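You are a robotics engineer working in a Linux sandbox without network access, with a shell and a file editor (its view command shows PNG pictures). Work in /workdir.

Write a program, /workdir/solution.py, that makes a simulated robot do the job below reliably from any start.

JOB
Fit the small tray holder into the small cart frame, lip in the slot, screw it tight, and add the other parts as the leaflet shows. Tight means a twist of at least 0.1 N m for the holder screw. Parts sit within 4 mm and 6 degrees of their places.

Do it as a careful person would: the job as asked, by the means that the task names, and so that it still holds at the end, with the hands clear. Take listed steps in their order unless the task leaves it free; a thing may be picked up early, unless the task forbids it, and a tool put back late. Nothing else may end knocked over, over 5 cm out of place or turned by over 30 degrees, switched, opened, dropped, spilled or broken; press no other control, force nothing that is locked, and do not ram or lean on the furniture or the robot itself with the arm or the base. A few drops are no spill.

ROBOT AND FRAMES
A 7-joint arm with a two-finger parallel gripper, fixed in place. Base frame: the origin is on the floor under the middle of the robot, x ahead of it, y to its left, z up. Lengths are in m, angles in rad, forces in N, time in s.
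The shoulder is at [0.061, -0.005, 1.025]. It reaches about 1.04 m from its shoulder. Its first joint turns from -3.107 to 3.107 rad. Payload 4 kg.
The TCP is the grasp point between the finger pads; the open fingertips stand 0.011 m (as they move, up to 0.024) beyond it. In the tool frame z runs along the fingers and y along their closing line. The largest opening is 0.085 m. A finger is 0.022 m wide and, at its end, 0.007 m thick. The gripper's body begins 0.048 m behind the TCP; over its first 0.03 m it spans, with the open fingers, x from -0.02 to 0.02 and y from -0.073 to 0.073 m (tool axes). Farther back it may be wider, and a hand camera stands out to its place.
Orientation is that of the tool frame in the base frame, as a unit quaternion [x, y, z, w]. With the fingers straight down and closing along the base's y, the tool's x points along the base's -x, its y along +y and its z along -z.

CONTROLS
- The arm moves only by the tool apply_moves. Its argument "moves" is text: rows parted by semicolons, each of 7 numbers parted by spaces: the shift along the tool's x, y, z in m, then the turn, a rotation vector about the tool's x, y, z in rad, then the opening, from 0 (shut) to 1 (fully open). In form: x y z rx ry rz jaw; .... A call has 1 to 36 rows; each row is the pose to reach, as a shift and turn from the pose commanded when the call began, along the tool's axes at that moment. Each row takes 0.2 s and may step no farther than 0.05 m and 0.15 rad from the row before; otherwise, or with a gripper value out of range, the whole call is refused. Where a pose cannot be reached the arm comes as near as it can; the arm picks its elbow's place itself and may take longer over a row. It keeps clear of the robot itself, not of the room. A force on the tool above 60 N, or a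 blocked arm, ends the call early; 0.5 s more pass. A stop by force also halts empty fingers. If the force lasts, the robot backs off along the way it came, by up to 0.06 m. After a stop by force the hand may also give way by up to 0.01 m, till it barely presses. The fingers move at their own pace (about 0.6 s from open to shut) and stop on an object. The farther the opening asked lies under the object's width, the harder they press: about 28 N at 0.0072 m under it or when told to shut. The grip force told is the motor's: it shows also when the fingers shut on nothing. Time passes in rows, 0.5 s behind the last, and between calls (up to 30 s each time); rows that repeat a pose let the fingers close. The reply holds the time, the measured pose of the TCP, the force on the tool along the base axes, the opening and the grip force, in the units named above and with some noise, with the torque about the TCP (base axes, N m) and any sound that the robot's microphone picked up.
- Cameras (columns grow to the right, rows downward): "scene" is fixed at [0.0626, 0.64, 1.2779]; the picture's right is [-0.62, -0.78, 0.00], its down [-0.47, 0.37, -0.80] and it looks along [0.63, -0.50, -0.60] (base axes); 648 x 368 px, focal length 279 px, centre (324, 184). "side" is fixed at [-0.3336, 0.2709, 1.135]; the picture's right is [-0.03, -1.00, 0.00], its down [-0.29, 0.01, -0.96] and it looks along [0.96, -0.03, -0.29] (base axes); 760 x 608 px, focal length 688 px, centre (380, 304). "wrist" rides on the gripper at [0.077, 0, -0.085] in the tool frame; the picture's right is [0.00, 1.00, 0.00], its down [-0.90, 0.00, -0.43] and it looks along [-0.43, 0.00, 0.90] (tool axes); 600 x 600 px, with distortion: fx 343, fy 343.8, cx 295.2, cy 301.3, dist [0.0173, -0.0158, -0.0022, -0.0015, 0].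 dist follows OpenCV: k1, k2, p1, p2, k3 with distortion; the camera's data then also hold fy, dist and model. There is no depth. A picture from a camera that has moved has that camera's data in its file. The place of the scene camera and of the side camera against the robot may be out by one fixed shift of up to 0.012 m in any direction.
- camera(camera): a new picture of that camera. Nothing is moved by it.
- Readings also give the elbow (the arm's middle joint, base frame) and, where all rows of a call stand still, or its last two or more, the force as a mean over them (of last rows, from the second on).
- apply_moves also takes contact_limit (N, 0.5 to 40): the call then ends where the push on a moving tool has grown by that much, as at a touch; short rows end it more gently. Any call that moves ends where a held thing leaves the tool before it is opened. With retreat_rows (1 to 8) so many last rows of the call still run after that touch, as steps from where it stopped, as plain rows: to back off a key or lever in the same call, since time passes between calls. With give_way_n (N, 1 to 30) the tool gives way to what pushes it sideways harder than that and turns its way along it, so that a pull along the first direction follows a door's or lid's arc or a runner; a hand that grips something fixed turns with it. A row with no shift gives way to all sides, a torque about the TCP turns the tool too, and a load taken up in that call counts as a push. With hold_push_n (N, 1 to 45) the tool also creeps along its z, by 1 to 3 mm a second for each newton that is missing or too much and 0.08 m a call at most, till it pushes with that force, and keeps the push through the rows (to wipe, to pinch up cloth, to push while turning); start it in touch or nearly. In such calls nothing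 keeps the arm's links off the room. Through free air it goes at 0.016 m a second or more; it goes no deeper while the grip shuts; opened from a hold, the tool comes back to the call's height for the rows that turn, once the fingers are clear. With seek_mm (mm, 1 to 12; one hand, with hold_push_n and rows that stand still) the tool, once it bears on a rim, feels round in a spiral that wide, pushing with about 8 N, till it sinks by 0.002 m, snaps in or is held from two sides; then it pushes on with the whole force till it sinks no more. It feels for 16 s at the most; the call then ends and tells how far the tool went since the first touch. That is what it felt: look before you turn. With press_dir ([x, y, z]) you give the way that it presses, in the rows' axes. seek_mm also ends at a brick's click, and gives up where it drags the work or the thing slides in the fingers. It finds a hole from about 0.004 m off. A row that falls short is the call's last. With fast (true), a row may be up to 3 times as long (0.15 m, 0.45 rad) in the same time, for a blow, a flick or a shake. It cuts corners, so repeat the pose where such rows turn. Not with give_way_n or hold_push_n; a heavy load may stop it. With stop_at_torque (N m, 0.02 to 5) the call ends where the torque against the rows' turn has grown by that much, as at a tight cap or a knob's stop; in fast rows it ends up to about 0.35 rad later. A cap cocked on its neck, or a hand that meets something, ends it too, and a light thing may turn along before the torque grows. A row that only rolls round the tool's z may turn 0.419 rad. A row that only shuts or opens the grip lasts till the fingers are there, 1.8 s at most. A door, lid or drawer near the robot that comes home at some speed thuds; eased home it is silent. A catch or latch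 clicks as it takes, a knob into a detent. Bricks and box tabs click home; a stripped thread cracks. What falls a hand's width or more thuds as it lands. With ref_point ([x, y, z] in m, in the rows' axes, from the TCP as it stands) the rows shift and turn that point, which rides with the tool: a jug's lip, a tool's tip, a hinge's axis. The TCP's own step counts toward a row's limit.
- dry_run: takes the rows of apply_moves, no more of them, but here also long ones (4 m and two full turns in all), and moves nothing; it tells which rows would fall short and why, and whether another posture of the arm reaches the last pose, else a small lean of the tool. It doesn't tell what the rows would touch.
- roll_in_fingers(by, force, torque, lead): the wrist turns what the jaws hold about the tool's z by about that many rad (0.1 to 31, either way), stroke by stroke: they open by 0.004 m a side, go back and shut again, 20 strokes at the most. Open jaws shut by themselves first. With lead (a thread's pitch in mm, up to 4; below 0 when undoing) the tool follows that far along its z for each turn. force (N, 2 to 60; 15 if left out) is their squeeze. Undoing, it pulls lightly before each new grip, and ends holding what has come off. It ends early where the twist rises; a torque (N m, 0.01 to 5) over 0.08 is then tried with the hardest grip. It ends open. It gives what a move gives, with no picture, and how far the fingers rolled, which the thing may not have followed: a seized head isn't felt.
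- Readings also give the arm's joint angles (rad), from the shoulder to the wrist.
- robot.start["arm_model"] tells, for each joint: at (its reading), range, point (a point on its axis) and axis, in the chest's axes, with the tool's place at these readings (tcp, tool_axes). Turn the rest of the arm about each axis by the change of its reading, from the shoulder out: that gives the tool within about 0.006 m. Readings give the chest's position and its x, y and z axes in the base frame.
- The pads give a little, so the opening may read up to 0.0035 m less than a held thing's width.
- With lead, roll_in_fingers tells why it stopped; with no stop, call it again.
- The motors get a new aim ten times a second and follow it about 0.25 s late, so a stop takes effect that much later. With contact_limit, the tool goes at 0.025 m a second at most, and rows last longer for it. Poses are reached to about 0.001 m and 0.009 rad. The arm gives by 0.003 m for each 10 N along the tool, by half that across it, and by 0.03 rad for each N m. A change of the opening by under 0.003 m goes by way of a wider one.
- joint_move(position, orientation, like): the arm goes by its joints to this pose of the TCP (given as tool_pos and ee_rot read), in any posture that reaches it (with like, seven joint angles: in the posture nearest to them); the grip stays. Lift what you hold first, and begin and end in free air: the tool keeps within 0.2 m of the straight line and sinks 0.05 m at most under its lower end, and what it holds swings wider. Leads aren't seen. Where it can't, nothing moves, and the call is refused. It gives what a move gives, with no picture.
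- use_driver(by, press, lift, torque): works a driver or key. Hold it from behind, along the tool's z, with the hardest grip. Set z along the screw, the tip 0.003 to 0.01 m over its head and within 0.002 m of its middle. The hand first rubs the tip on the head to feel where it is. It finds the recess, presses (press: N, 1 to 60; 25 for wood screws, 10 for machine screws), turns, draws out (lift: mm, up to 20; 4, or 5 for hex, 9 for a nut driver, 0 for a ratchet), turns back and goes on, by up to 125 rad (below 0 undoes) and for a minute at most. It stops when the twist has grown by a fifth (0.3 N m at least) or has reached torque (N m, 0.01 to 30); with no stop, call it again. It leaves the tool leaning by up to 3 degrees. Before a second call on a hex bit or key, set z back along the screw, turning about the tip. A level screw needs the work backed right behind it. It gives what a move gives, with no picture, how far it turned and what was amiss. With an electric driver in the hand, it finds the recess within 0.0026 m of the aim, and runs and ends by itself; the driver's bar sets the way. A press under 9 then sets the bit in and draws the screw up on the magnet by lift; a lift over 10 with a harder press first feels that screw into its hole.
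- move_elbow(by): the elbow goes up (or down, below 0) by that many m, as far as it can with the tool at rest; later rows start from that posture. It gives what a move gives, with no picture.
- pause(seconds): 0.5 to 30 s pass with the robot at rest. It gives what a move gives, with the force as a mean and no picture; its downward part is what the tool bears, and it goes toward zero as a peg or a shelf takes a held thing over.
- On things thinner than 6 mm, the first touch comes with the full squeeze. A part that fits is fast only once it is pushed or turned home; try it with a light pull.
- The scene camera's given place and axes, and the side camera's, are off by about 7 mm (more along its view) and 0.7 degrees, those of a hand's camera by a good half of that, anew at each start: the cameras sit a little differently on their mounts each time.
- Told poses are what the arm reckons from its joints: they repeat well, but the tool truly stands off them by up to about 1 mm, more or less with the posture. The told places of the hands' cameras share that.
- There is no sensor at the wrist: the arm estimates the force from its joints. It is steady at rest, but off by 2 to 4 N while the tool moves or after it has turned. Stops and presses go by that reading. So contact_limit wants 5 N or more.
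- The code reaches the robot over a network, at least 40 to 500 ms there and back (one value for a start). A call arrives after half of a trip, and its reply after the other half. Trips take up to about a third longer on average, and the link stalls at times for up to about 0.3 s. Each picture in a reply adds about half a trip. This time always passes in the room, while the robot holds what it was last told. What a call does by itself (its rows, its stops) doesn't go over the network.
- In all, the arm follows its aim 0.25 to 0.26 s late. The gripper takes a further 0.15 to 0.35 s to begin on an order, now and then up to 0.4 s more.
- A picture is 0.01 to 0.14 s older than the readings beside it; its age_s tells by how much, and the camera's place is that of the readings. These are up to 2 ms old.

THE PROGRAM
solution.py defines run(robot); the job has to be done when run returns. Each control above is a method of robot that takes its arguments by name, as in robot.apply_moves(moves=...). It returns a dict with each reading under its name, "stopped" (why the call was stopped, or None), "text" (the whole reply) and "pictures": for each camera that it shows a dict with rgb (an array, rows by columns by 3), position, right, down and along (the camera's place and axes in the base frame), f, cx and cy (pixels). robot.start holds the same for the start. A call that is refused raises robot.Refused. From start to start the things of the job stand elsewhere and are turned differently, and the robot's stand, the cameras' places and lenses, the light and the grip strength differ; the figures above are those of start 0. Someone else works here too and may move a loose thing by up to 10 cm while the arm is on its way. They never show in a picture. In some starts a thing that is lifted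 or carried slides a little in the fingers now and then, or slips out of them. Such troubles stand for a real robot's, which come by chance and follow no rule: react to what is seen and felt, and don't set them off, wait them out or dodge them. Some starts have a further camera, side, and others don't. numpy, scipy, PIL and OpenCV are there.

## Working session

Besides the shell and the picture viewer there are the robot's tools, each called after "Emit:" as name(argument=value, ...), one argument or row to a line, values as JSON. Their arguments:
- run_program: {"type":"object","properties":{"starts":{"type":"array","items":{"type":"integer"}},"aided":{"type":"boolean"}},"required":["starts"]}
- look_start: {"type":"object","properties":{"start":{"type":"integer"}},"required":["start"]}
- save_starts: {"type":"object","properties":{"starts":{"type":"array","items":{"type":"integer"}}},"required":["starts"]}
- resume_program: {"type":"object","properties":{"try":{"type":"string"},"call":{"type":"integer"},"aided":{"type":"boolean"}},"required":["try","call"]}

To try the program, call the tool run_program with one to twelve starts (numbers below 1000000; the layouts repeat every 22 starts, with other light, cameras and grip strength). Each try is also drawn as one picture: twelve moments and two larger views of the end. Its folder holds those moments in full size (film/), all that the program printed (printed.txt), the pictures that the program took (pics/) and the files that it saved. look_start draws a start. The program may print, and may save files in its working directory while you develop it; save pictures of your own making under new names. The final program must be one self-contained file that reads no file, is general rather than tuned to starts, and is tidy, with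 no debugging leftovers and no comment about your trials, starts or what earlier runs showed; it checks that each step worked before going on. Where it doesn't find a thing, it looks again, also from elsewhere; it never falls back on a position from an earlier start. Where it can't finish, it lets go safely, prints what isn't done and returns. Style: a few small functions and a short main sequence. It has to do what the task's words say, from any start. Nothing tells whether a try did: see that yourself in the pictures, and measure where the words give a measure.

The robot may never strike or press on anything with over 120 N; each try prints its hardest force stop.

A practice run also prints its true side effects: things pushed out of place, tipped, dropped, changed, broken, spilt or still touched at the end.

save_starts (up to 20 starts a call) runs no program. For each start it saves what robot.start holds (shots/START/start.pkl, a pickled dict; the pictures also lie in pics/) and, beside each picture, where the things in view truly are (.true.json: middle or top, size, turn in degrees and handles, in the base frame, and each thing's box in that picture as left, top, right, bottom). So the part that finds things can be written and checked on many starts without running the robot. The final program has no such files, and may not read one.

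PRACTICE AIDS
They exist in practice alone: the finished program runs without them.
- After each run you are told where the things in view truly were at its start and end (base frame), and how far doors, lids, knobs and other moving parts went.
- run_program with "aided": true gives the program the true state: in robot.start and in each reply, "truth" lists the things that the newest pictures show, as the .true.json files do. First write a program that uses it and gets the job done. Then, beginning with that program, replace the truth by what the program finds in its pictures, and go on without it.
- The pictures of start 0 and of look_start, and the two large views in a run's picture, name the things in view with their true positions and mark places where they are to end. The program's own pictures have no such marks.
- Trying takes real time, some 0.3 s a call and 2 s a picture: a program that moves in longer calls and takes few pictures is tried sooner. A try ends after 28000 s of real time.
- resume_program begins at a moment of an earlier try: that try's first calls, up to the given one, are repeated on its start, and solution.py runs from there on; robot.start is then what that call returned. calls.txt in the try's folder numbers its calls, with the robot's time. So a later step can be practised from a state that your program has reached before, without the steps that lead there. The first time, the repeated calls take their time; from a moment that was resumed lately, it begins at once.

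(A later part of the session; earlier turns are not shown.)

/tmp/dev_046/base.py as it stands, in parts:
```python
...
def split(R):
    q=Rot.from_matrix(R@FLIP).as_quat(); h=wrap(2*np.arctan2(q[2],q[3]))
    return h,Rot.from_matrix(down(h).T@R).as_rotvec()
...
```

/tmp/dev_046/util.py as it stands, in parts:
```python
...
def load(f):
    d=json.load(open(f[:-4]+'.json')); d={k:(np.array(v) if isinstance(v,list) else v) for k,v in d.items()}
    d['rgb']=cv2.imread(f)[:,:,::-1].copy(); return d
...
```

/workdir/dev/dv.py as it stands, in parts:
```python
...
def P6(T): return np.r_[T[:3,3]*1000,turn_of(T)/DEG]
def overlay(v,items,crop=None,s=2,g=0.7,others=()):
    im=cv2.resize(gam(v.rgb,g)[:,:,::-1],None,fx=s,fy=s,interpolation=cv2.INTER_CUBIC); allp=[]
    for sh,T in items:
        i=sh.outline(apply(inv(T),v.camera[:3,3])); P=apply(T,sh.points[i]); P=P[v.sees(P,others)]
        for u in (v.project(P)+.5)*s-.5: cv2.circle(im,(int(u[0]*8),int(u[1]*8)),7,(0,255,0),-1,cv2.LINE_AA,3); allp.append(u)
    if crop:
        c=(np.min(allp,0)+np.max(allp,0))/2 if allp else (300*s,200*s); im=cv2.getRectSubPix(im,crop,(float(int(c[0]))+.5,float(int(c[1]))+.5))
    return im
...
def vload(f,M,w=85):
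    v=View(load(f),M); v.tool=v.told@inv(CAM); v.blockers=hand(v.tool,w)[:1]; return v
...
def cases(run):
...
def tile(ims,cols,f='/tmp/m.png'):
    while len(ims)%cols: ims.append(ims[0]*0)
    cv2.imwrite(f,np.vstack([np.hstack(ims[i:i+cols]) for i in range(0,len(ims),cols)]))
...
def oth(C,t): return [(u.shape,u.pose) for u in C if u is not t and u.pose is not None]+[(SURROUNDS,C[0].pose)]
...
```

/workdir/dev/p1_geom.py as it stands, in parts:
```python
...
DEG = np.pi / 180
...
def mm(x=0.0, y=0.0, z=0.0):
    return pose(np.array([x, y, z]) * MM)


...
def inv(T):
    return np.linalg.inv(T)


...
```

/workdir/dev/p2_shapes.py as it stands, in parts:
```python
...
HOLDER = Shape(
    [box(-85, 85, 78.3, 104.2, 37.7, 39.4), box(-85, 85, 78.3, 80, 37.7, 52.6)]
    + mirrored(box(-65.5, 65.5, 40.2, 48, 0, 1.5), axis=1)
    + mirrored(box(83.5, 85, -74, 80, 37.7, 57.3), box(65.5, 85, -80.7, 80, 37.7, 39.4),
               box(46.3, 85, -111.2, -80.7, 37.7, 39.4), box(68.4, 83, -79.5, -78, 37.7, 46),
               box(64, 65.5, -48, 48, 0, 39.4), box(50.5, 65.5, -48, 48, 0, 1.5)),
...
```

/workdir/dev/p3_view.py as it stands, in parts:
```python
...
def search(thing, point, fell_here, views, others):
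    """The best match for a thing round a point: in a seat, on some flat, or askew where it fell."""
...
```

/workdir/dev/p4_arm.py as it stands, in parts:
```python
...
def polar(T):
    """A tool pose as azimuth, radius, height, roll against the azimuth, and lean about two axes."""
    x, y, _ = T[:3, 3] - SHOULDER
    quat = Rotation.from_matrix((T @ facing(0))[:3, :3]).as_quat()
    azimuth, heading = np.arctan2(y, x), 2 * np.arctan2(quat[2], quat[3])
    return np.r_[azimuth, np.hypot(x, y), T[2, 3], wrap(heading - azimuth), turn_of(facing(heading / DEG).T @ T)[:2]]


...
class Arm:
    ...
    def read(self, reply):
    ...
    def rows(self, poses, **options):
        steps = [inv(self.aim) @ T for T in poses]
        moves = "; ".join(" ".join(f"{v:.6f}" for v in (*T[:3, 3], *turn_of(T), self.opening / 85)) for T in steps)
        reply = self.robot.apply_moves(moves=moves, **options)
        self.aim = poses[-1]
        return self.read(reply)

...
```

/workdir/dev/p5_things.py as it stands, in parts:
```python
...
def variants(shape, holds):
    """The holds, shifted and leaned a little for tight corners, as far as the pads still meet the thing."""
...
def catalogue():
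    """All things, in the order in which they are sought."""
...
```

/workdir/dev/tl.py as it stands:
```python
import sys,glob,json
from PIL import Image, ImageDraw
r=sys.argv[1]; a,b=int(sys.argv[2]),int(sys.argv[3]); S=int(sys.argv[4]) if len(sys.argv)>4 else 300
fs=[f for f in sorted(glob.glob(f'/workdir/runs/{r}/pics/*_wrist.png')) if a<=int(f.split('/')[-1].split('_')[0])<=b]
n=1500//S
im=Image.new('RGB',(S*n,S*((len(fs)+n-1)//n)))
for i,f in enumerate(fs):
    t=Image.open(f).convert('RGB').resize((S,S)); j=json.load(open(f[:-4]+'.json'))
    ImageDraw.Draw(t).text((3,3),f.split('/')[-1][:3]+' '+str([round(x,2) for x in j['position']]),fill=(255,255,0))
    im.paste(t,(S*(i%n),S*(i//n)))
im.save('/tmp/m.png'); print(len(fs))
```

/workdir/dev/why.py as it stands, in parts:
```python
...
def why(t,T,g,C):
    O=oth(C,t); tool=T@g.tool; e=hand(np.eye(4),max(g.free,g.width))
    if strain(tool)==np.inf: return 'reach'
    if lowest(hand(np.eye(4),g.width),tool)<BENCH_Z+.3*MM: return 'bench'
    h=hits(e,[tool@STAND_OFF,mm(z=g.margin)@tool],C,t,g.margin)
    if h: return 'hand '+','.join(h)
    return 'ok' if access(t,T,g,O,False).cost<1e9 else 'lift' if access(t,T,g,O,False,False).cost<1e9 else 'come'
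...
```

View /workdir/runs/072_start180/film.png

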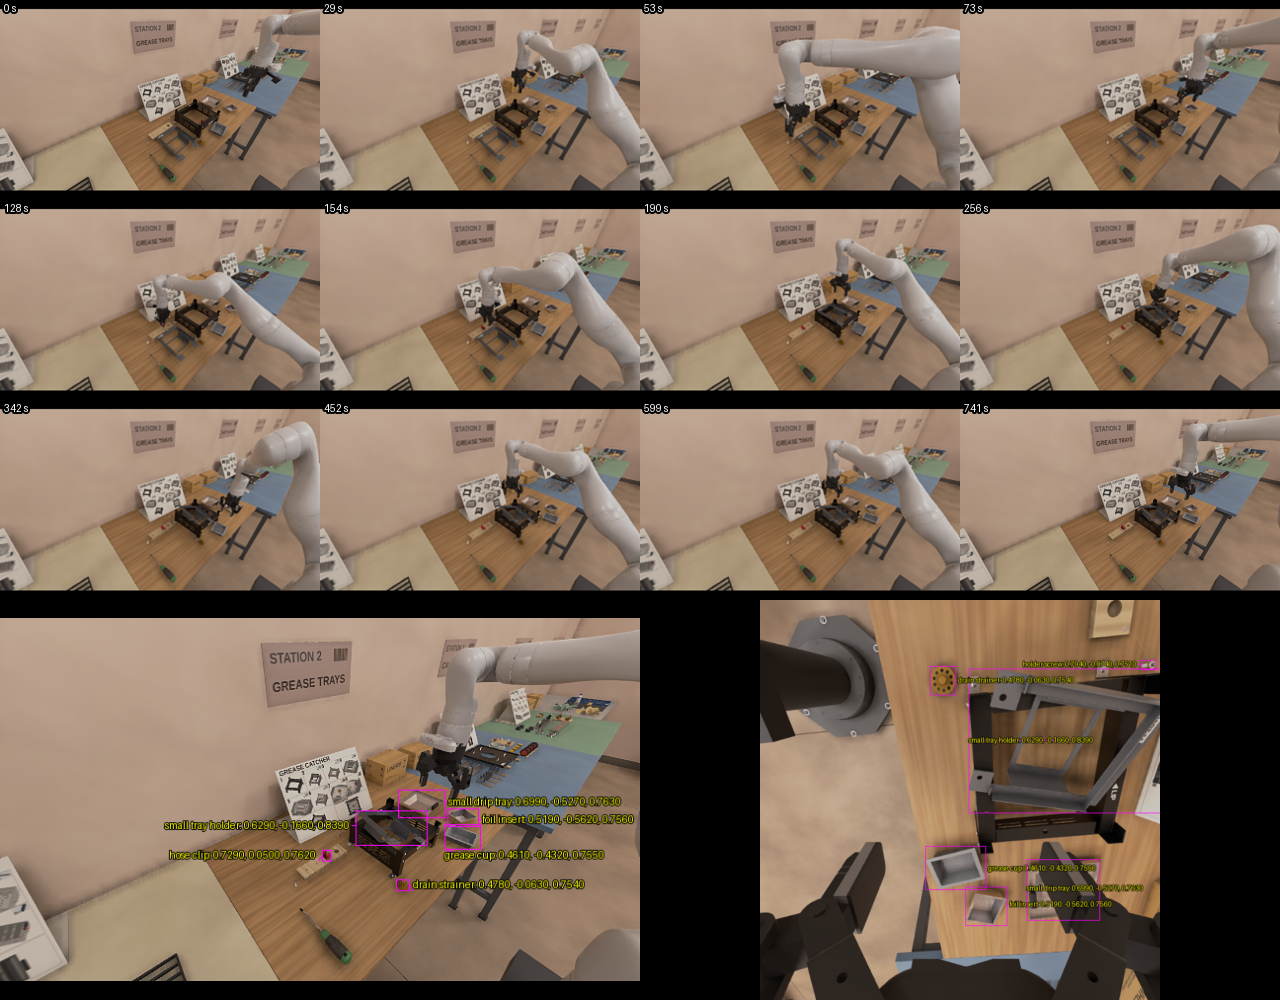

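```bash
cd /workdir; cat dev/dv.py | cut -c1-220; cat dev/why.py | cut -c1-220; cat dev/build.py | cut -c1-200; python dev/tl.py 072_start180 80 130 300; cut -c1-60 runs/072_start180/calls.txt | sed -n 70,194p | tr '\n' ';' | sed 's/apply_moves/m/g; s/camera/c/g'
```

```text
import sys,glob,json,pickle,time; sys.path.insert(0,'/workdir/dev')
from util import load,save,gam
from mont import mont
for _f in sorted(glob.glob('/workdir/dev/p[0-9]*_*.py')): exec(compile(open(_f).read(),_f,'exec'))
np.set_printoptions(suppress=True,precision=2,linewidth=170)
def P6(T): return np.r_[T[:3,3]*1000,turn_of(T)/DEG]
def overlay(v,items,crop=None,s=2,g=0.7,others=()):
    im=cv2.resize(gam(v.rgb,g)[:,:,::-1],None,fx=s,fy=s,interpolation=cv2.INTER_CUBIC); allp=[]
    for sh,T in items:
        i=sh.outline(apply(inv(T),v.camera[:3,3])); P=apply(T,sh.points[i]); P=P[v.sees(P,others)]
        for u in (v.project(P)+.5)*s-.5: cv2.circle(im,(int(u[0]*8),int(u[1]*8)),7,(0,255,0),-1,cv2.LINE_AA,3); allp.append(u)
    if crop:
        c=(np.min(allp,0)+np.max(allp,0))/2 if allp else (300*s,200*s); im=cv2.getRectSubPix(im,crop,(float(int(c[0]))+.5,float(int(c[1]))+.5))
    return im
def edge_report(sh,T,views,minn=12,others=()):
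    G={}
    for v in views:
        pts,ac,fo,st=v.edges(sh,T,3,others); px=v.project(apply(T,pts)); miss=((fo-px)*ac).sum(1)
        push=np.stack([((v.project(apply(T,pts+e*1e-5))-px)*ac).sum(1)/1e-2 for e in np.eye(3)],1)
        for p,a,m,s in zip(pts,push,miss,st):
            t=sh.tangents[norm(sh.points-p).argmin()]
            if abs(t).max()<0.9999 or s<0.04: continue
            k=tuple('*' if abs(t[i])>.5 else '%.1f'%(p[i]*1000) for i in range(3)); G.setdefault(k,[]).append(np.r_[a,m])
    for k in sorted(G):
        A=np.array(G[k])
        if len(A)<minn: continue
        w=np.ones(len(A))
        for _ in range(6):
            H=(A[:,:3].T*w)@A[:,:3]+np.eye(3)*0.01*len(A); x=np.linalg.solve(H,(A[:,:3].T*w)@A[:,3]); w=1/(1+((A[:,3]-A[:,:3]@x)/.5)**2)
        print('   %-22s n=%d'%(','.join(k),len(A)),x.round(1),end='\n')
from truth import *
from types import SimpleNamespace as NS
CAM=np.array([[0,-.903,-.43,.077],[1,0,0,0],[0,-.43,.903,-.085],[0,0,0,1]])
def vload(f,M,w=85):
    v=View(load(f),M); v.tool=v.told@inv(CAM); v.blockers=hand(v.tool,w)[:1]; return v
def wpics(run): return sorted(glob.glob('/workdir/runs/%s/pics/*wrist.png'%run),key=lambda f:int(f.split('/')[-1].split('_')[0]))
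def cases(run):
    run=glob.glob('/workdir/runs/'+run)[0]
    cams=[int(l.split()[0]) for l in open(run+'/calls.txt') if l.split()[-1]=='camera'][::-1]; P=wpics(run.split('/')[-1])[::-1]; C=catalogue(); out=[]
    for c in pickle.load(open(glob.glob(run+'/**/cases.pkl',recursive=True)[0],'rb')):
        c=NS(**c)
        if c.n not in cams or c.kind=='search': continue
        c.file=P[cams.index(c.n)]; c.run=run.split('/')[-1]; i=[t.name for t in C].index(c.name); c.thing=C[i]; c.shape=C[i].shape
        c.T=c.poses[i] if c.kind=='confirm' else c.at@inv(c.tool); c.F=c.poses[0]
        c.others=[(t.shape,T) for t,T in zip(C,c.poses) if T is not None and t is not C[i]]+[(SURROUNDS,c.F)]
        c.view=lambda c=c: View(load(c.file),c.mount.copy(),hand(c.at,c.width)[:1]); out.append(c)
    return out
def tile(ims,cols,f='/tmp/m.png'):
    while len(ims)%cols: ims.append(ims[0]*0)
    cv2.imwrite(f,np.vstack([np.hstack(ims[i:i+cols]) for i in range(0,len(ims),cols)]))
def lab(im,t): im=np.ascontiguousarray(im); cv2.putText(im,t,(3,14),0,.5,(0,255,255),1); return im
def pics(run,ns,M,w=85):
    run=glob.glob('/workdir/runs/'+run)[0].split('/')[-1]
    cams=[int(l.split()[0]) for l in open('/workdir/runs/%s/calls.txt'%run) if l.split()[-1]=='camera'][::-1]; P=wpics(run)[::-1]
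    return [vload(P[cams.index(n)],M,w) for n in ns if n in cams]
def state(run,k=1): return pickle.load(open(sorted(glob.glob('/workdir/runs/%s/state_*.pkl'%run))[k],'rb'))
def world(run,k=-1):
    c=pickle.load(open('/workdir/runs/%s/cases.pkl'%run,'rb'))[k]; C=catalogue()
    for t,T in zip(C,c['poses']): t.pose=T
    return C
def oth(C,t): return [(u.shape,u.pose) for u in C if u is not t and u.pose is not None]+[(SURROUNDS,C[0].pose)]
def hits(bodies,path,C,t,m=1.5): return [u.name[-6:] for u in C if u is not t and u.pose is not None and collides(bodies,path,[(u.shape,u.pose)],m)]
def searches(pat,name='',first=True):
    out=[]
    for run in sorted(glob.glob('/workdir/runs/'+pat)):
        run=run.split('/')[-1]; C=catalogue(); seen=[]
        for c in pickle.load(open('/workdir/runs/%s/cases.pkl'%run,'rb')):
            c=NS(**c)
            if c.kind!='search' or not c.fell or name not in c.name: continue
            i=[t.name for t in C].index(c.name); c.C=catalogue(); c.run=run; c.thing=c.C[i]; c.shape=c.thing.shape; c.F=c.poses[0]
            for t,T in zip(c.C,c.poses): t.pose=T
            c.thing.seats=c.seats; key={'first screw':'r screw','second screw':'r screw','screwdriver':'driver'}.get(c.name,c.name)
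            L=[t for t in c.truth or [] if key in t['name']]
            if key=='r screw': o=c.C[21-i]; L=[t for t in L if o.pose is None or norm(t['centre']-o.middle())>.008]
            c.tr=L[0] if L else None; c.p=np.array(c.tr['centre']) if L else None
            if first and any(n==c.name and (p is None and c.p is None or p is not None and c.p is not None and norm(p-c.p)<.002) for n,p in seen): continue
            seen.append((c.name,c.p)); c.others=oth(c.C,c.thing)[:-1]; c.views=lambda c=c: pics(c.run,range(c.n0+1,c.n+1),c.mount.copy()); c.tag='%s@%d'%(run[1:3]+'_'+run[9:],c.n); out.append(c)
    return out
def spot(v,p,size=(240,200),s=4):
    u=v.project(p); im=cv2.getRectSubPix(gam(v.rgb,.7)[:,:,::-1],(int(size[0]/s),int(size[1]/s)),(float(u[0]),float(u[1]))); return cv2.resize(im,size,interpolation=cv2.INTER_CUBIC)
exec(open('/workdir/dev/dv.py').read())
import collections
def why(t,T,g,C):
    O=oth(C,t); tool=T@g.tool; e=hand(np.eye(4),max(g.free,g.width))
    if strain(tool)==np.inf: return 'reach'
    if lowest(hand(np.eye(4),g.width),tool)<BENCH_Z+.3*MM: return 'bench'
    h=hits(e,[tool@STAND_OFF,mm(z=g.margin)@tool],C,t,g.margin)
    if h: return 'hand '+','.join(h)
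    return 'ok' if access(t,T,g,O,False).cost<1e9 else 'lift' if access(t,T,g,O,False,False).cost<1e9 else 'come'
for r in ('051_start83','051_start89','051_start75'):
    c=searches(r,first=False)[-1]; t=c.thing; t.pose=t.spun(c.match[0]); print(c.tag,P6(inv(c.F)@t.pose),apply(inv(c.F),c.p)*1000,hits([(t.shape,t.pose)],[np.eye(4)]*2,c.C,t,0))
    G={'grips':t.grips,'var':list(variants(t.shape,t.grips)),'drags':t.drags}
    if t.parking is not None: G.update(all=t.rough_grips(c.F,*FROM_ALL_SIDES),wall=t.rough_grips(c.F,*ALONG_A_WALL))
    for k,v in G.items(): print('  ',k,dict(collections.Counter(why(t,t.pose,g,c.C) for g in v)))
import sys,glob
a=dict(x.split('=') for x in sys.argv[1:])
s=''.join(open(f).read() for f in sorted(glob.glob('/workdir/dev/p[0-9]_*.py')))
if not a.get('final'):
    s+='\nMAXF=%s'%a.get('maxf',4)+'\nSTATE=%r\nSKIP=%r\n'%(open(a['state'],'rb').read() if 'state' in a else None,a['skip'].split(',') if 'skip' in a else [])+open('/workdir/dev/dbg.py').read()
    if 'drop' in a: s+='\nDROP=%r;FAST=%s\n'%(a['drop'].split(','),a.get('fast',1))+open('/workdir/dev/drop.py').read()
    if 'extra' in a: s+=open(a['extra']).read()
open('/workdir/solution.py','w').write(s); compile(s,'s','exec')
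8
70 168.0 s m;71 170.5 s m;72 170.8 s c;73 173.0 s m;74 175.3 s m;75 177.3 s m;76 179.7 s m;77 180.0 s c;78 184.6 s m;79 184.8 s c;80 189.4 s m;81 189.7 s c;82 225.8 s m;83 226.9 s m;84 228.1 s m;85 228.3 s c;86 229.7 s m;87 233.8 s m;88 235.2 s m;89 236.7 s m;90 238.3 s m;91 238.5 s c;92 240.7 s m;93 242.1 s m;94 243.7 s c;95 245.9 s m;96 247.3 s m;97 249.7 s m;98 255.7 s m;99 261.6 s m;100 265.4 s m;101 267.0 s m;102 270.0 s m;103 272.1 s m;104 274.4 s m;105 274.8 s c;106 279.4 s m;107 279.6 s c;108 284.3 s m;109 284.5 s c;110 320.6 s m;111 323.4 s m;112 323.6 s c;113 328.2 s m;114 328.5 s c;115 333.2 s m;116 333.4 s c;117 341.6 s m;118 344.9 s m;119 347.6 s move_elbow;120 351.6 s m;121 351.8 s c;122 353.1 s m;123 357.1 s m;124 358.6 s m;125 360.8 s m;126 363.2 s m;127 368.2 s m;128 368.4 s c;129 373.9 s m;130 374.1 s c;131 375.8 s m;132 379.0 s m;133 380.9 s m;134 383.1 s m;135 383.4 s c;136 385.3 s m;137 388.5 s m;138 388.7 s c;139 393.2 s m;140 393.5 s c;141 398.0 s m;142 398.3 s c;143 405.2 s m;144 406.4 s m;145 406.6 s c;146 411.1 s m;147 411.4 s c;148 415.9 s m;149 416.2 s c;150 452.3 s m;151 454.5 s m;152 454.7 s c;153 459.4 s m;154 459.6 s c;155 464.2 s m;156 466.3 s move_elbow;157 466.5 s c;158 502.6 s m;159 504.7 s m;160 505.0 s c;161 509.5 s m;162 509.8 s c;163 514.3 s m;164 514.5 s c;165 550.6 s m;166 552.8 s m;167 553.0 s c;168 557.5 s m;169 557.8 s c;170 562.4 s m;171 562.6 s c;172 598.8 s m;173 600.9 s m;174 601.2 s c;175 605.8 s m;176 606.0 s c;177 610.6 s m;178 610.9 s c;179 646.9 s m;180 649.1 s m;181 649.3 s c;182 653.9 s m;183 654.1 s c;184 658.6 s m;185 658.9 s c;186 695.0 s m;187 697.1 s m;188 697.4 s c;189 702.0 s m;190 702.3 s c;191 706.8 s m;192 707.1 s c;193 739.4 s m;194 740.7 s move_elbow;
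```

View /tmp/m.png

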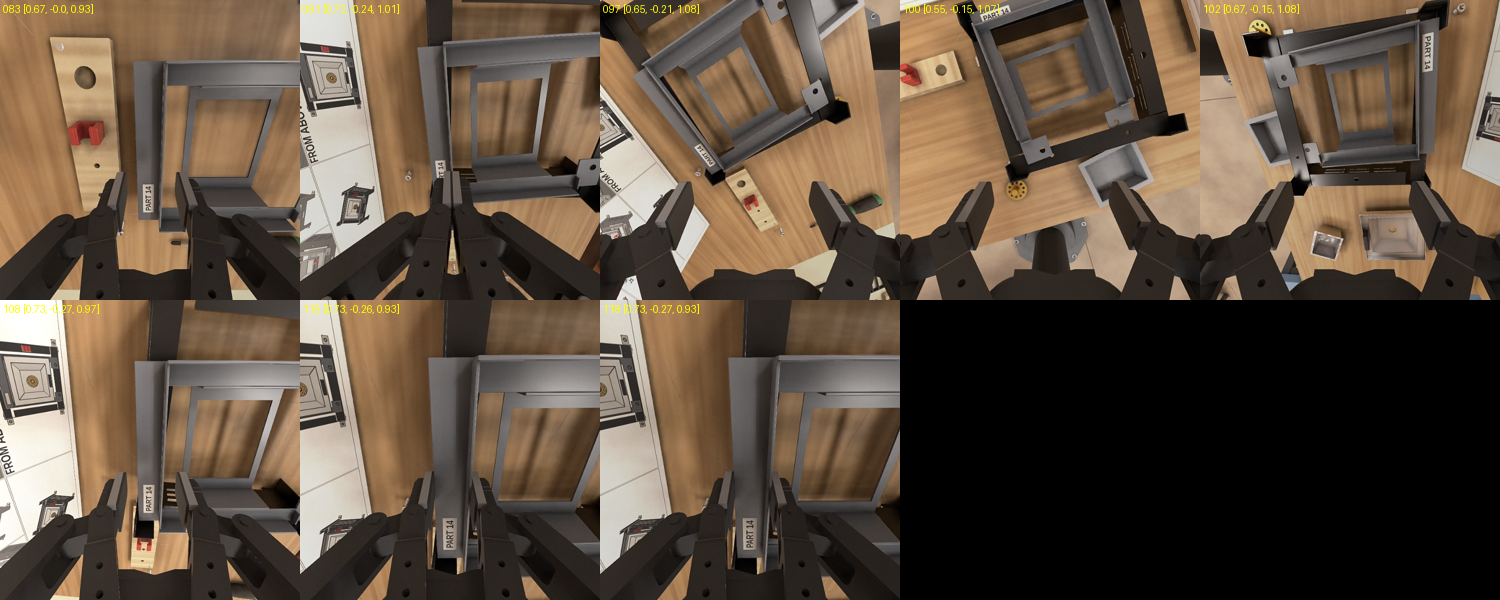

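```bash
cd /workdir; python dev/tl.py 072_start180 115 185 300; cat dev/dbg.py | cut -c1-200 | head -90
```

```text
19


# ---- dev only
import pickle,time,traceback,sys,os
np.set_printoptions(suppress=True,precision=1,linewidth=200)
W=None; LAST={}
def P6(T): return np.r_[T[:3,3]*1000,turn_of(T)/DEG]
def FP(T):
    U=inv(W.frame.pose)@T; return '%s y%.0f t%.1f'%((U[:3,3]*1000).round(1),np.arctan2(U[1,0],U[0,0])/DEG if abs(U[2,2])>.5 else np.arctan2(U[1,2],U[0,2])/DEG,np.arccos(min(1,abs(U[2,2])))/DEG)
class Spy:
    def __init__(s,r): s.r=r; s.n=0; s.start=r.start; s.Refused=r.Refused
    def __getattr__(s,k):
        def f(**kw):
            try: o=getattr(s.r,k)(**kw)
            except s.Refused as e: print('  @%d REFUSED'%s.n,k,e); FAULTS.append('@%d refused %s'%(s.n,k)); raise
            s.n+=1; LAST.update(o); LAST['n']=s.n
            if k=='apply_moves' and any(q.startswith('out of reach') for q in o): print('    @%d SHORT'%s.n,np.round(o['joint angles'],2).tolist(),{q:str(v)[:160] for q,v in o.items() if 'row' in q or
            if k in('roll_in_fingers','use_driver','move_elbow') or o.get('stopped') or 'seek_mm' in kw or any('sound' in q or 'heard' in q for q in o):
                print('    @%d'%s.n,k,(apply(inv(W.frame.pose),o['tool_pos'])*1000).round(1) if 'tool_pos' in o and W.frame.pose is not None else '',o.get('ft_force'),o.get('grip_width'),{q:(v[:150 if
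            return o
        return f
def truth(th):
    key={'first screw':'r screw','second screw':'r screw','screwdriver':'driver'}.get(th.name,th.name)
    c=apply(th.pose,th.shape.middle); L=[t for t in LAST.get('truth',[]) if key in t['name']]
    if not L: return ''
    t=min(L,key=lambda t:norm(t['centre']-c)); return 'TRUE d%s t%d'%(((t['centre']-c)@W.frame.pose[:3,:3]*1000).round(1),t['tilt'])
_fit=fit
def fit(*a,**k):
    r=_fit(*a,**k); LAST.setdefault('shares',[]).append(r); return r
def wrap_(cls,name,after=None,before=None):
    f=getattr(cls,name)
    def g(s,*a,**k):
        b=before(s,*a,**k) if before else None
        try: r=None; r=f(s,*a,**k); return r
        finally:
            if after: after(s,b,r,*a,**k)
    setattr(cls,name,g)
wrap_(Bench,'confirm',lambda s,b,r,th,*a,**k:print('   @%d confirm'%LAST['n'],th.name,'%.2f'%LAST['shares'][-1][1],'moved',P6(inv(b)@LAST['shares'][-1][0]),FP(th.pose),truth(th)),lambda s,th,*a,**k:th
def _h(s,b,r,*a,**k):
    th,g=b; print('   @%d hold'%LAST['n'],th.name,'w%.1f'%s.arm.width,['%.2f'%q[1] for q in LAST['shares'][1:]],P6(g.tool@inv(s.grip.tool)),truth(th))
def _hb(s,*a,**k): LAST['shares']=[(np.eye(4),0)]; return s.held,s.grip
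wrap_(Worker,'check_hold',_h,_hb)
wrap_(Worker,'pick',lambda s,b,r,*a,**k:print('   w %.1f f %.1f'%(s.arm.width,LAST['gripper_force'])),lambda s,th,g,*a,**k:print('  @%d pick'%LAST.get('n',0),th.name,FP(th.pose),'roll/lean',(polar(th.
wrap_(Worker,'approach',lambda s,b,r,*a,**k:print('  @%d over'%LAST['n'],FP(r[0]),'roll/lean',(polar(r[0]@s.grip.tool)[3:]/DEG).round()) if r else 0)
wrap_(Worker,'release',None,lambda s,goal,*a,**k:print('   release at',FP(s.arm.at@inv(s.grip.tool))))
wrap_(Bench,'seek',lambda s,b,r,th:print('  @%d SEEK'%LAST['n'],th.name,FP(th.pose) if th.pose is not None else None))
def _stop(s,th):
    if len(FAULTS)>=MAXF: raise RuntimeError('dev stop')
wrap_(Bench,'seek',None,_stop)
wrap_(Bench,'take_stock',lambda s,b,r:print(' F',P6(s.frame.pose),'M',P6(s.arm.mount)) if s.frame.pose is not None else 0)
CASES=[]
def case(kind,s,th): CASES.append(dict(kind=kind,n=LAST['n'],name=th.name,mount=s.arm.mount.copy(),at=s.arm.at,width=s.arm.width,poses=[t.pose for t in s.things],truth=LAST.get('truth'),tool=s.grip.to
wrap_(Bench,'confirm',None,lambda s,th,*a,**k:(case('confirm',s,th),CASES[-1].update(n=LAST['n']+1)))
wrap_(Worker,'line_up',lambda s,b,r,goal,base,h:print('   base %.2f'%LAST['shares'][-1][1],P6(inv(goal)@r)[:2]) if base and r is not None else 0)
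wrap_(Worker,'check_hold',None,lambda s,*a,**k:(case('hold',s,s.held),CASES[-1].update(n=LAST['n']+1)))
_bm=best_match
def best_match(th,found,*a):
    found=sorted(found,key=lambda m:-m[1]**2*m[2]); m=_bm(th,found,*a); alt=[r for r in found if not m or norm((r[0]-m[0])[:3,3])>.02]
    if m or alt: print('   match',th.name,FP(m[0])+' %.2f/%.2f'%m[1:] if m else None,'alt %s %.2f/%.2f'%(FP(alt[0][0]),*alt[0][1:3]) if alt else '',truth(NS(name=th.name,shape=th.shape,pose=m[0])) if 
    return m
from types import SimpleNamespace as NS
_se=search
def search(th,p,f,V,O):
    r=_se(th,p,f,V,O); case('search',W,th); CASES[-1].update(n0=CAMS[-len(V)]-1,point=p,fell=f,seats=th.seats,match=r and tuple(r)); return r
CAMS=[]
wrap_(Arm,'swing',None,lambda s,g:print('   swing from',np.round(s.joints,1).tolist()))
wrap_(Arm,'look',lambda s,b,r:CAMS.append(LAST['n']))
_F=Fault.__init__
FAULTS=[]
def _fi(s,*a): _F(s,*a); print('  @%d FAULT'%LAST.get('n',0),*a,(np.round(LAST['joint angles'],2).tolist(),LAST.get('text','')[:300]) if 'reach' in str(a[0]) else ''); FAULTS.append('@%d %s'%(LAST.get
Fault.__init__=_fi
_steps=steps; _run=run
def steps(w):
    global W; W=w; L=_steps(w)
    if STATE:
        st=pickle.loads(STATE); w.arm.mount[:]=st['mount']; w.arm.opening=min(85,w.arm.width); w.robot.n=st['n']
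        for t,d in zip(w.things,st['things']): t.__dict__.update(d)
        w.__dict__.update(st['extra'])
        L=L[[n for n,_ in L].index(st['step']):]
    def mk(n,f):
        def g():
            print('== %s @%d t=%.0f cpu=%.0f'%(n,w.robot.n,LAST.get('clock',0),time.process_time()))
            pickle.dump(dict(step=n,n=w.robot.n,mount=w.arm.mount,things=[{k:v for k,v in t.__dict__.items() if k in('pose','seated','home','seats')} for t in w.things],extra={}),open('state_%03d.pkl'
            f()
        return g
    return [(n,mk(n,f)) for n,f in L if not any(k in n for k in SKIP)]
def run(robot):
    import contextlib
    with open('log.txt','w') as f, contextlib.redirect_stdout(f): run2(robot)
    print('END calls',LAST['n'],RESULT or FAULTS)
```

View /tmp/m.png

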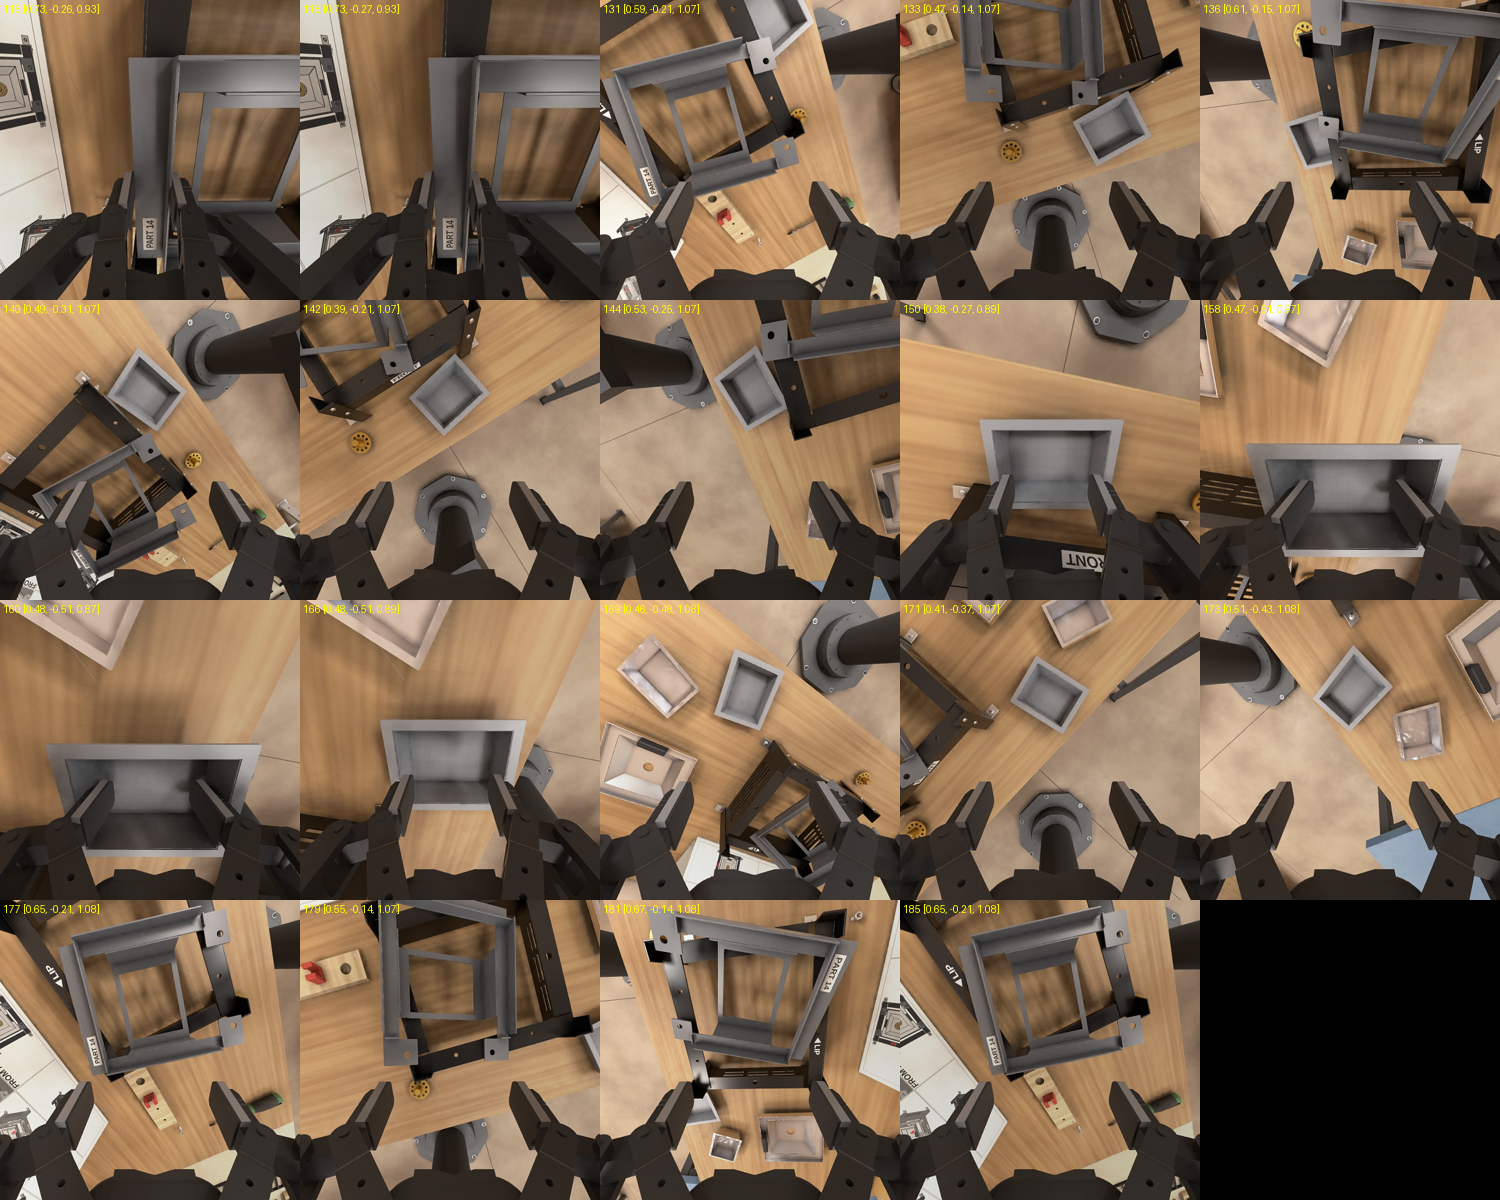

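```bash
cd /workdir; python dev/build.py maxf=5
```

```text
(no output)
```

Emit:
run_program(
  starts=[180],
  aided=true,
)

```text
start 180: the program ran to its end; ended at 1455 s after 494 calls; force stops 0; side effects: none; picture: runs/073_start180/film.png
truly, at the start (base frame, m): small tray holder middle [0.573, 0.07, 0.769], turned -89.0 degrees; grease cup middle [0.461, -0.251, 0.755], turned -79.0 degrees; foil insert middle [0.519, -0.562, 0.756], turned -109.0 degrees; small drip tray middle [0.699, -0.527, 0.763], turned -87.0 degrees; drain strainer middle [0.478, -0.063, 0.754], turned -55.0 degrees; holder screw middle [0.794, -0.074, 0.751], turned 134.0 degrees; holder screw middle [0.707, 0.203, 0.751], turned 43.0 degrees; hose clip middle [0.577, -0.222, 0.757], turned -122.0 degrees
truly, at the end (base frame, m): small tray holder middle [0.627, -0.205, 0.816], turned -90.0 degrees; grease cup middle [0.629, -0.204, 0.776], turned -90.0 degrees; foil insert middle [0.63, -0.204, 0.779], turned -90.0 degrees; small drip tray middle [0.631, -0.205, 0.83], turned -90.0 degrees; drain strainer middle [0.63, -0.205, 0.816], turned -82.0 degrees; holder screw middle [0.53, -0.148, 0.82], turned -179.0 degrees; holder screw middle [0.53, -0.264, 0.82], turned -51.0 degrees; hose clip middle [0.629, -0.312, 0.834], turned 90.0 degrees
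END calls 494 ['@69 stopped in row 8: the held thing left the tool; the commande', '@70 the tray holder left the fingers', '@445 the fingers missed the strainer']
```

```bash
cd /workdir; cp final_v1.py solution.py; sed -n '/== fit the holder/,/== put in the first/p' runs/073_start180/log.txt | cut -c1-210 | head -50; cat dev/p4_arm.py
```

```text
== fit the holder @61 t=136 cpu=25
  @61 pick tray holder [-277.   -52.6    0. ] y1 t0.0 roll/lean [-96.  -0.   0.] w 26
   @64 confirm tray holder 0.86 moved [-0.1 -0.1  0.   0.   0.  -0. ] [-277.1  -52.7    0. ] y1 t0.0 TRUE d[0.5 1.  0.4] t0
   w 25.8 f 30.3
    @69 apply_moves [-278.2   37.8  180. ] [0.1, 0.5, -1.1] 0.0 {'stopped': 'stopped in row 8: the held thing left the tool; the commande'}
  @69 FAULT stopped in row 8: the held thing left the tool; the commanded pose is now the measured one 
  @70 FAULT the tray holder left the fingers 
   @70 hold tray holder w0.0 ['0.20', '0.27', '0.22', '0.24', '0.24', '0.28', '0.33', '0.26', '0.26', '0.20', '0.17', '0.22', '0.32', '0.32', '0.28'] [-0.  0.  0.  0. -0. -0.] TRUE d[  -2.5   36.7 -120.8] t1
   match tray holder [-279.6  -17.2    0. ] y-0 t0.0 0.91/0.44 alt [-279.7  -49.3    0. ] y-0 t0.0 0.25/0.30 TRUE d[0.  0.4 1.4] t1
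  @79 SEEK tray holder [-279.6  -17.2    0. ] y-0 t0.0
  @79 pick tray holder [-279.6  -17.2    0. ] y-0 t0.0 roll/lean [1. 0. 0.] w 1.5
   @82 confirm tray holder 0.84 moved [ 0.2 -0.2  0.   0.   0.  -0.2] [-279.4  -17.3    0. ] y-0 t0.0 TRUE d[-0.2  0.6  1.4] t1
   w 2.0 f 24.8
   release at [-279.8  -56.     1.2] y0 t0.1
   @92 confirm tray holder 0.86 moved [ 0.3 -0.2  0.   0.   0.  -0. ] [-279.3  -56.4    0. ] y-0 t0.0 TRUE d[-0.3  0.7  0.4] t0
   match tray holder [-279.6  -56.     0. ] y-0 t0.0 0.92/0.58  TRUE d[-0.   0.2  0.4] t0
  @99 SEEK tray holder [-279.6  -56.     0. ] y-0 t0.0
  @99 pick tray holder [-279.6  -56.     0. ] y-0 t0.0 roll/lean [-97.  -0.  -0.] w 26
    @102 move_elbow [-279.7   35.   144.8] [-0.1, 0.1, -1.1] 0.0384 {'out of reach, approached as far as the arm can': 'row 1'}
   @104 confirm tray holder 0.87 moved [-0.7 -0.   0.   0.   0.  -0.1] [-280.3  -56.     0. ] y-0 t0.0 TRUE d[0.7 0.2 0.4] t0
   w 25.8 f 30.0
   @111 hold tray holder w25.8 ['0.83', '0.86', '0.45', '0.62', '0.62', '0.85', '0.86', '0.85', '0.64', '0.34', '0.85', '0.82', '0.87', '0.50', '0.33'] [ 0.8 -0.5 -0.3  0.7 -0.1 -0.1] TRUE d[-1.2  1.4  0.4] t1
  @111 over [ 0.  0. 47.] y-0 t0.0 roll/lean [-73.  -1.  -0.]
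   @114 hold tray holder w25.8 ['0.86', '0.86', '0.49', '0.62', '0.63', '0.86', '0.86', '0.74', '0.63', '0.40', '0.85', '0.86', '0.86', '0.44', '0.35'] [-0.4  0.1 -0.3 -0.1 -0.5 -0. ] TRUE d[0.2 1.2 0.1] t0
   base 0.98 [-0.8  0.2]
   release at [-0.1  0.2 51. ] y-0 t0.1
   @121 confirm tray holder 0.87 moved [-1.2  1.1  0.   0.   0.  -0.2] [-1.2  1.1 47. ] y-0 t0.0 TRUE d[0.3 1.3 0.4] t0
== put in the first screw @122 t=268 cpu=34
# ---------------------------------------------------------------- the arm

class Fault(Exception):
    """A step did not work out."""


class Astray(Fault):
    """A thing did not stay as it was put."""


class Blocked(Fault):
    """The hand cannot get at a thing."""


def need(condition, trouble):
    if not condition:
        raise Fault(trouble)


def fingertip(width):
    """How far the fingertips stand beyond the TCP (mm) at an opening (mm)."""
    return np.sqrt(57.15 ** 2 - (width / 2 - 5.4) ** 2) - 32.45


@lru_cache(None)
def fingers(width):
    h, t = width / 2, fingertip(width)
    return Shape(faint=mirrored(
        box(-11, 11, h, h + 7.5, t - 20, t), box(-11, 11, h, h + 14, t - 38, t - 22) + oblong(-7, 7, h, h + 12, t - 6),
        oblong(-14, 14, h, h + 18, t - 36) + oblong(-20, 20, h, h + 21, t - 44) + oblong(-14, 14, h, h + 32, t - 46)
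        + oblong(-20, 20, 6, 24, -95) + box(-14, 14, 6, 68, -95, -62 - h / 3), axis=1)
        + [box(-20, 20, -40, 40, -95, -55), ring(39, -75) + ring(39, -100)], step=5)


WRIST = Shape(faint=[ring(40, -88) + ring(52, -97) + ring(52, -330), box(-66, -36, -22, 22, -128, -82),
                     box(40, 104, -24, 24, -130, -76), box(40, 96, -48, 48, -160, -112)], step=10)


def hand(T, width):
    return [(fingers(round(width)), T), (WRIST, T)]


def facing(heading):
    """Fingers straight down, with the camera toward a heading (degrees)."""
    return deg(z=heading) @ deg(x=180)


def polar(T):
    """A tool pose as azimuth, radius, height, roll against the azimuth, and lean about two axes."""
    x, y, _ = T[:3, 3] - SHOULDER
    quat = Rotation.from_matrix((T @ facing(0))[:3, :3]).as_quat()
    azimuth, heading = np.arctan2(y, x), 2 * np.arctan2(quat[2], quat[3])
    return np.r_[azimuth, np.hypot(x, y), T[2, 3], wrap(heading - azimuth), turn_of(facing(heading / DEG).T @ T)[:2]]


def from_polar(azimuth, radius, height, roll, *lean):
    return (pose(SHOULDER * [1, 1, 0], azimuth * UP) @ pose((radius, 0, height))
            @ facing(roll / DEG) @ pose(turn=(*lean, 0)))


def reachable(T, barely=False):
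    """Whether the arm, elbow up, takes a tool pose well inside its joints' ranges, or barely inside them."""
    wrist = T[:3, 3] - HAND_LENGTH * T[:3, 2] - SHOULDER
    span, (most_span, most_roll) = norm(wrist), (0.734, 3.035) if barely else (0.728, 3.0)
    if not 0.258 < span < most_span or abs(polar(T)[3]) > 3.0:
        return False
    pitch = np.arccos(wrist[2] / span) + np.arccos((span ** 2 + FOREARM ** 2 - UPPER_ARM ** 2) / (2 * span * FOREARM))
    R = (pose(turn=np.arctan2(wrist[1], wrist[0]) * UP) @ pose(turn=(0, pitch, 0))).T @ T
    twist, roll = np.arctan2(R[1, 2], R[0, 2]), np.arctan2(R[2, 1], R[2, 0])
    return abs(twist) < 1.9 and R[2, 2] > np.cos(1.97) and abs(roll) < most_roll


def viewpoint(point, distance, roll=0, lean=0):
    """A tool pose that shows a point from a distance (mm), leaning as near to `lean` as the arm reaches."""
    x, y, _ = point - SHOULDER
    for more in sorted(range(-25, 61, 5), key=abs):
        T = (pose(point, np.arctan2(y, x) * UP) @ deg(y=-lean - more) @ facing(roll)
             @ mm(0.12 * distance - 77, 0, 85 - distance))
        if reachable(T):
            return T


class Arm:
    """Moves, grips and looks. `at` is the measured pose of the tool and `aim` the commanded one."""

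    def __init__(self, robot):
        self.robot, self.mount, self.opening, self.aim, self.heard = robot, np.eye(4), 85, None, ""
        self.read(robot.start)

    def read(self, reply):
        self.at = pose(reply["tool_pos"], Rotation.from_quat(reply["ee_rot"]).as_rotvec())
        self.width, self.joints = reply["grip_width"] / MM, reply["joint angles"]
        self.short = any(key.startswith("out of reach") for key in reply)
        self.heard += str(reply.get("heard") or "")
        aim = self.at if self.aim is None else self.aim
        self.aim = (pose(np.clip((aim - self.at)[:3, 3], -0.6 * MM, 0.6 * MM)) @ self.at
                    @ pose(turn=np.clip(turn_of(inv(self.at) @ aim), -0.006, 0.006)))
        return reply.get("stopped") or ""

    def rows(self, poses, **options):
        steps = [inv(self.aim) @ T for T in poses]
        moves = "; ".join(" ".join(f"{v:.6f}" for v in (*T[:3, 3], *turn_of(T), self.opening / 85)) for T in steps)
        reply = self.robot.apply_moves(moves=moves, **options)
        self.aim = poses[-1]
        return self.read(reply)

    def path(self, goal, step, start=None):
        """Poses that lead to the goal round the robot's column, without overwinding the wrist."""
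        a, b = polar(self.aim if start is None else start), polar(goal)
        if start is None:
            roll = b[3] if abs(wrap(a[3] - b[3])) < 0.15 else self.joints[6]
            a[3] = roll + wrap(a[3] - roll)
        change = b - a
        shift = norm(change[:3] * [max(a[1], b[1]), 1, 1])
        turn = np.hypot(change[0] + change[3], norm(change[4:]))
        count = int(max(shift / (step * MM), turn / 0.11)) + 1
        return [from_polar(*(a + change * k / count)) for k in range(1, count + 1)]

    def move(self, goal, step=35, **options):
        """Go toward a pose in steps of so many mm; returns why the arm was stopped, if it was."""
        while True:
            poses = self.path(goal, step) + [goal]
            stopped = self.rows(poses[:26], **options)
            if stopped or self.short or len(poses) <= 26:
                return stopped

    def go(self, goal, step=35, within=(1.5, 1.2)):
        """Go to a pose that has to be reached within so many mm and degrees."""
        for _ in range(3):
            stopped = self.move(goal, step)
            need(not stopped, stopped)
            if close(self.at, goal, *within):
                return
        raise Fault("a pose is out of reach")

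    def feel(self, goal, step, limit=8):
        """Go toward a pose until something is touched; returns how many mm are left."""
        left = np.inf
        while True:
            need("left the tool" not in self.move(goal, step, contact_limit=limit), "the held thing fell")
            before, left = left, norm((self.at - goal)[:3, 3]) / MM
            if left < 1.5 or left > before - 2:
                return left

    def ease(self, goal, limit=10):
        """Go gently to a pose that has to be reached."""
        need(self.feel(goal, 5, limit) < 3, "the hand met something on its way")

    def seek_hole(self, goal):
        """Feel for a hole under the held thing and push it in; returns how many mm it stays over the goal."""
        self.rows([self.aim] * 3, hold_push_n=8, seek_mm=3, press_dir=(-UP @ self.aim[:3, :3]).tolist())
        gap = (self.at - goal)[2, 3] / MM
        self.rows([mm(z=3) @ self.aim])
        return gap

    def peck(self, goal):
        """Probe round the spot where the held thing has met a rim, until it goes in; returns how many mm are left."""
        clear = mm(z=2) @ self.aim
        for k in range(1, 13):
            shift = mm(*0.8 * np.sqrt(k) * deg(z=137.5 * k)[:2, 0])
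            self.rows([pose((clear - self.aim)[2, 3] * UP) @ self.aim] * 2 + [shift @ clear])
            if (gap := self.feel(shift @ goal, 2)) < 10:
                break
        return gap

    def snap_in(self, goal):
        """Press the held thing home, with the arm as a spring; returns whether it has snapped."""
        self.rows([mm(z=-depth) @ goal for depth in (1, 4, 6, 8, 10, 10, 10, 6, 3)])
        return self.heard.endswith("snap")

    def swing(self, goal):
        """Go to a pose in free air by the joints, so that the elbow stands straight up."""
        azimuth, _, _, roll, *_ = polar(goal).tolist()
        reply = self.robot.joint_move(position=goal[:3, 3].tolist(), like=[azimuth, 0.4, 0, 1.4, 0, 1.3, roll],
                                      orientation=Rotation.from_matrix(goal[:3, :3]).as_quat().tolist())
        self.aim = goal
        return self.read(reply)

    def jaw(self, opening):
        self.opening = opening
        if self.rows([self.aim]):
            self.rows([self.aim] * 4)

    def empty(self, grip):
        """Whether the fingers have shut on nothing."""
        return self.width < min(0.5 * grip.width, 4)

    def wound_up(self):
        """Whether the elbow has swung out or the wrist has flipped over."""
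        return abs(self.joints[2]) > 1.6 or self.joints[5] < -0.5

    def look(self):
        picture = self.robot.camera(camera="wrist")["pictures"]["wrist"]
        return View(picture, self.mount, hand(self.at, self.width)[:1])
```

```bash
cd /workdir; cat > /tmp/a.py <<'EOF'
exec(open('/workdir/dev/why.py').read().split('for r in')[0])
cs=pickle.load(open('runs/073_start180/cases.pkl','rb'))
c=[c for c in cs if c['name']=='tray holder'][0]
C=catalogue()
for t,T in zip(C,c['poses']): t.pose=T
F=C[0].pose; ho=C[3]; ho.seats=(F@mm(z=47),)
out={}
for ns,at in (((97,100,102),F@mm(0,0,40)),((131,133,136),F@mm(0,-40,40)),((177,179,181),F@mm(-30,0,40))):
    V=[vload('runs/072_start180/pics/%03d_wrist.png'%n,c['mount'].copy()) for n in ns]
    t0=time.time(); m=search(ho,at[:3,3],True,V,oth(C,ho)[:-1]); print(ns,m and (P6(inv(F)@m.pose),m[1:]),time.time()-t0)
    ho.pose=m.pose; out[ns[0]]=m.pose
    tile([overlay(v,[(HOLDER,m.pose)],s=1) for v in V],3,'/tmp/o%d.png'%ns[0])
    for k,v in {'grips':ho.grips,'var':list(variants(ho.shape,ho.grips)),'drags':ho.drags}.items(): print('  ',k,dict(collections.Counter(why(ho,ho.pose,g,C) for g in v)))
pickle.dump(([t.pose for t in C],out,c['mount']),open('/tmp/s180.pkl','wb'))
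for n in (91,108,115,118):
    v=vload('runs/072_start180/pics/%03d_wrist.png'%n,c['mount'].copy()); print(n,P6(inv(F)@v.tool),polar(v.tool)[3:]/DEG)
EOF
python /tmp/a.py
```

```text
(97, 100, 102) (array([-20.36,  16.39,  48.51,   1.94,   3.13,   3.96]), (np.float64(0.9033613445378151), 0.3)) 29.55210852622986
   grips {'reach': 4, 'come': 2, 'ok': 8}
   var {'reach': 21, 'come': 12, 'ok': 51}
   drags {'reach': 8, 'come': 4, 'ok': 24}
(131, 133, 136) (array([-48.57,   4.42,  71.08,  -0.56,  18.13, -14.95]), (np.float64(0.8688410825815406), 0.3)) 28.411696434020996
   grips {'reach': 2, 'come': 12}
   var {'reach': 15, 'come': 69}
   drags {'reach': 17, 'come': 4, 'ok': 15}
(177, 179, 181) (array([-48.62,   4.09,  71.17,  -0.61,  18.21, -14.9 ]), (np.float64(0.886152162014231), 0.3)) 29.769901037216187
   grips {'reach': 2, 'come': 12}
   var {'reach': 15, 'come': 69}
   drags {'reach': 15, 'come': 4, 'ok': 17}
91 [-39.18  93.58 183.74 179.73   0.8    0.44] [-75.72  -0.27   0.28]
108 [ -21.19  103.67  152.26 -177.88   -6.75    4.84] [-70.64   2.05  -3.04]
115 [ -23.32  104.61  106.83 -178.01   -4.9     4.89] [-72.02   1.94  -3.09]
118 [ -23.25  104.51  106.87 -178.1    -4.85    5.04] [-72.05   1.85  -3.19]
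```

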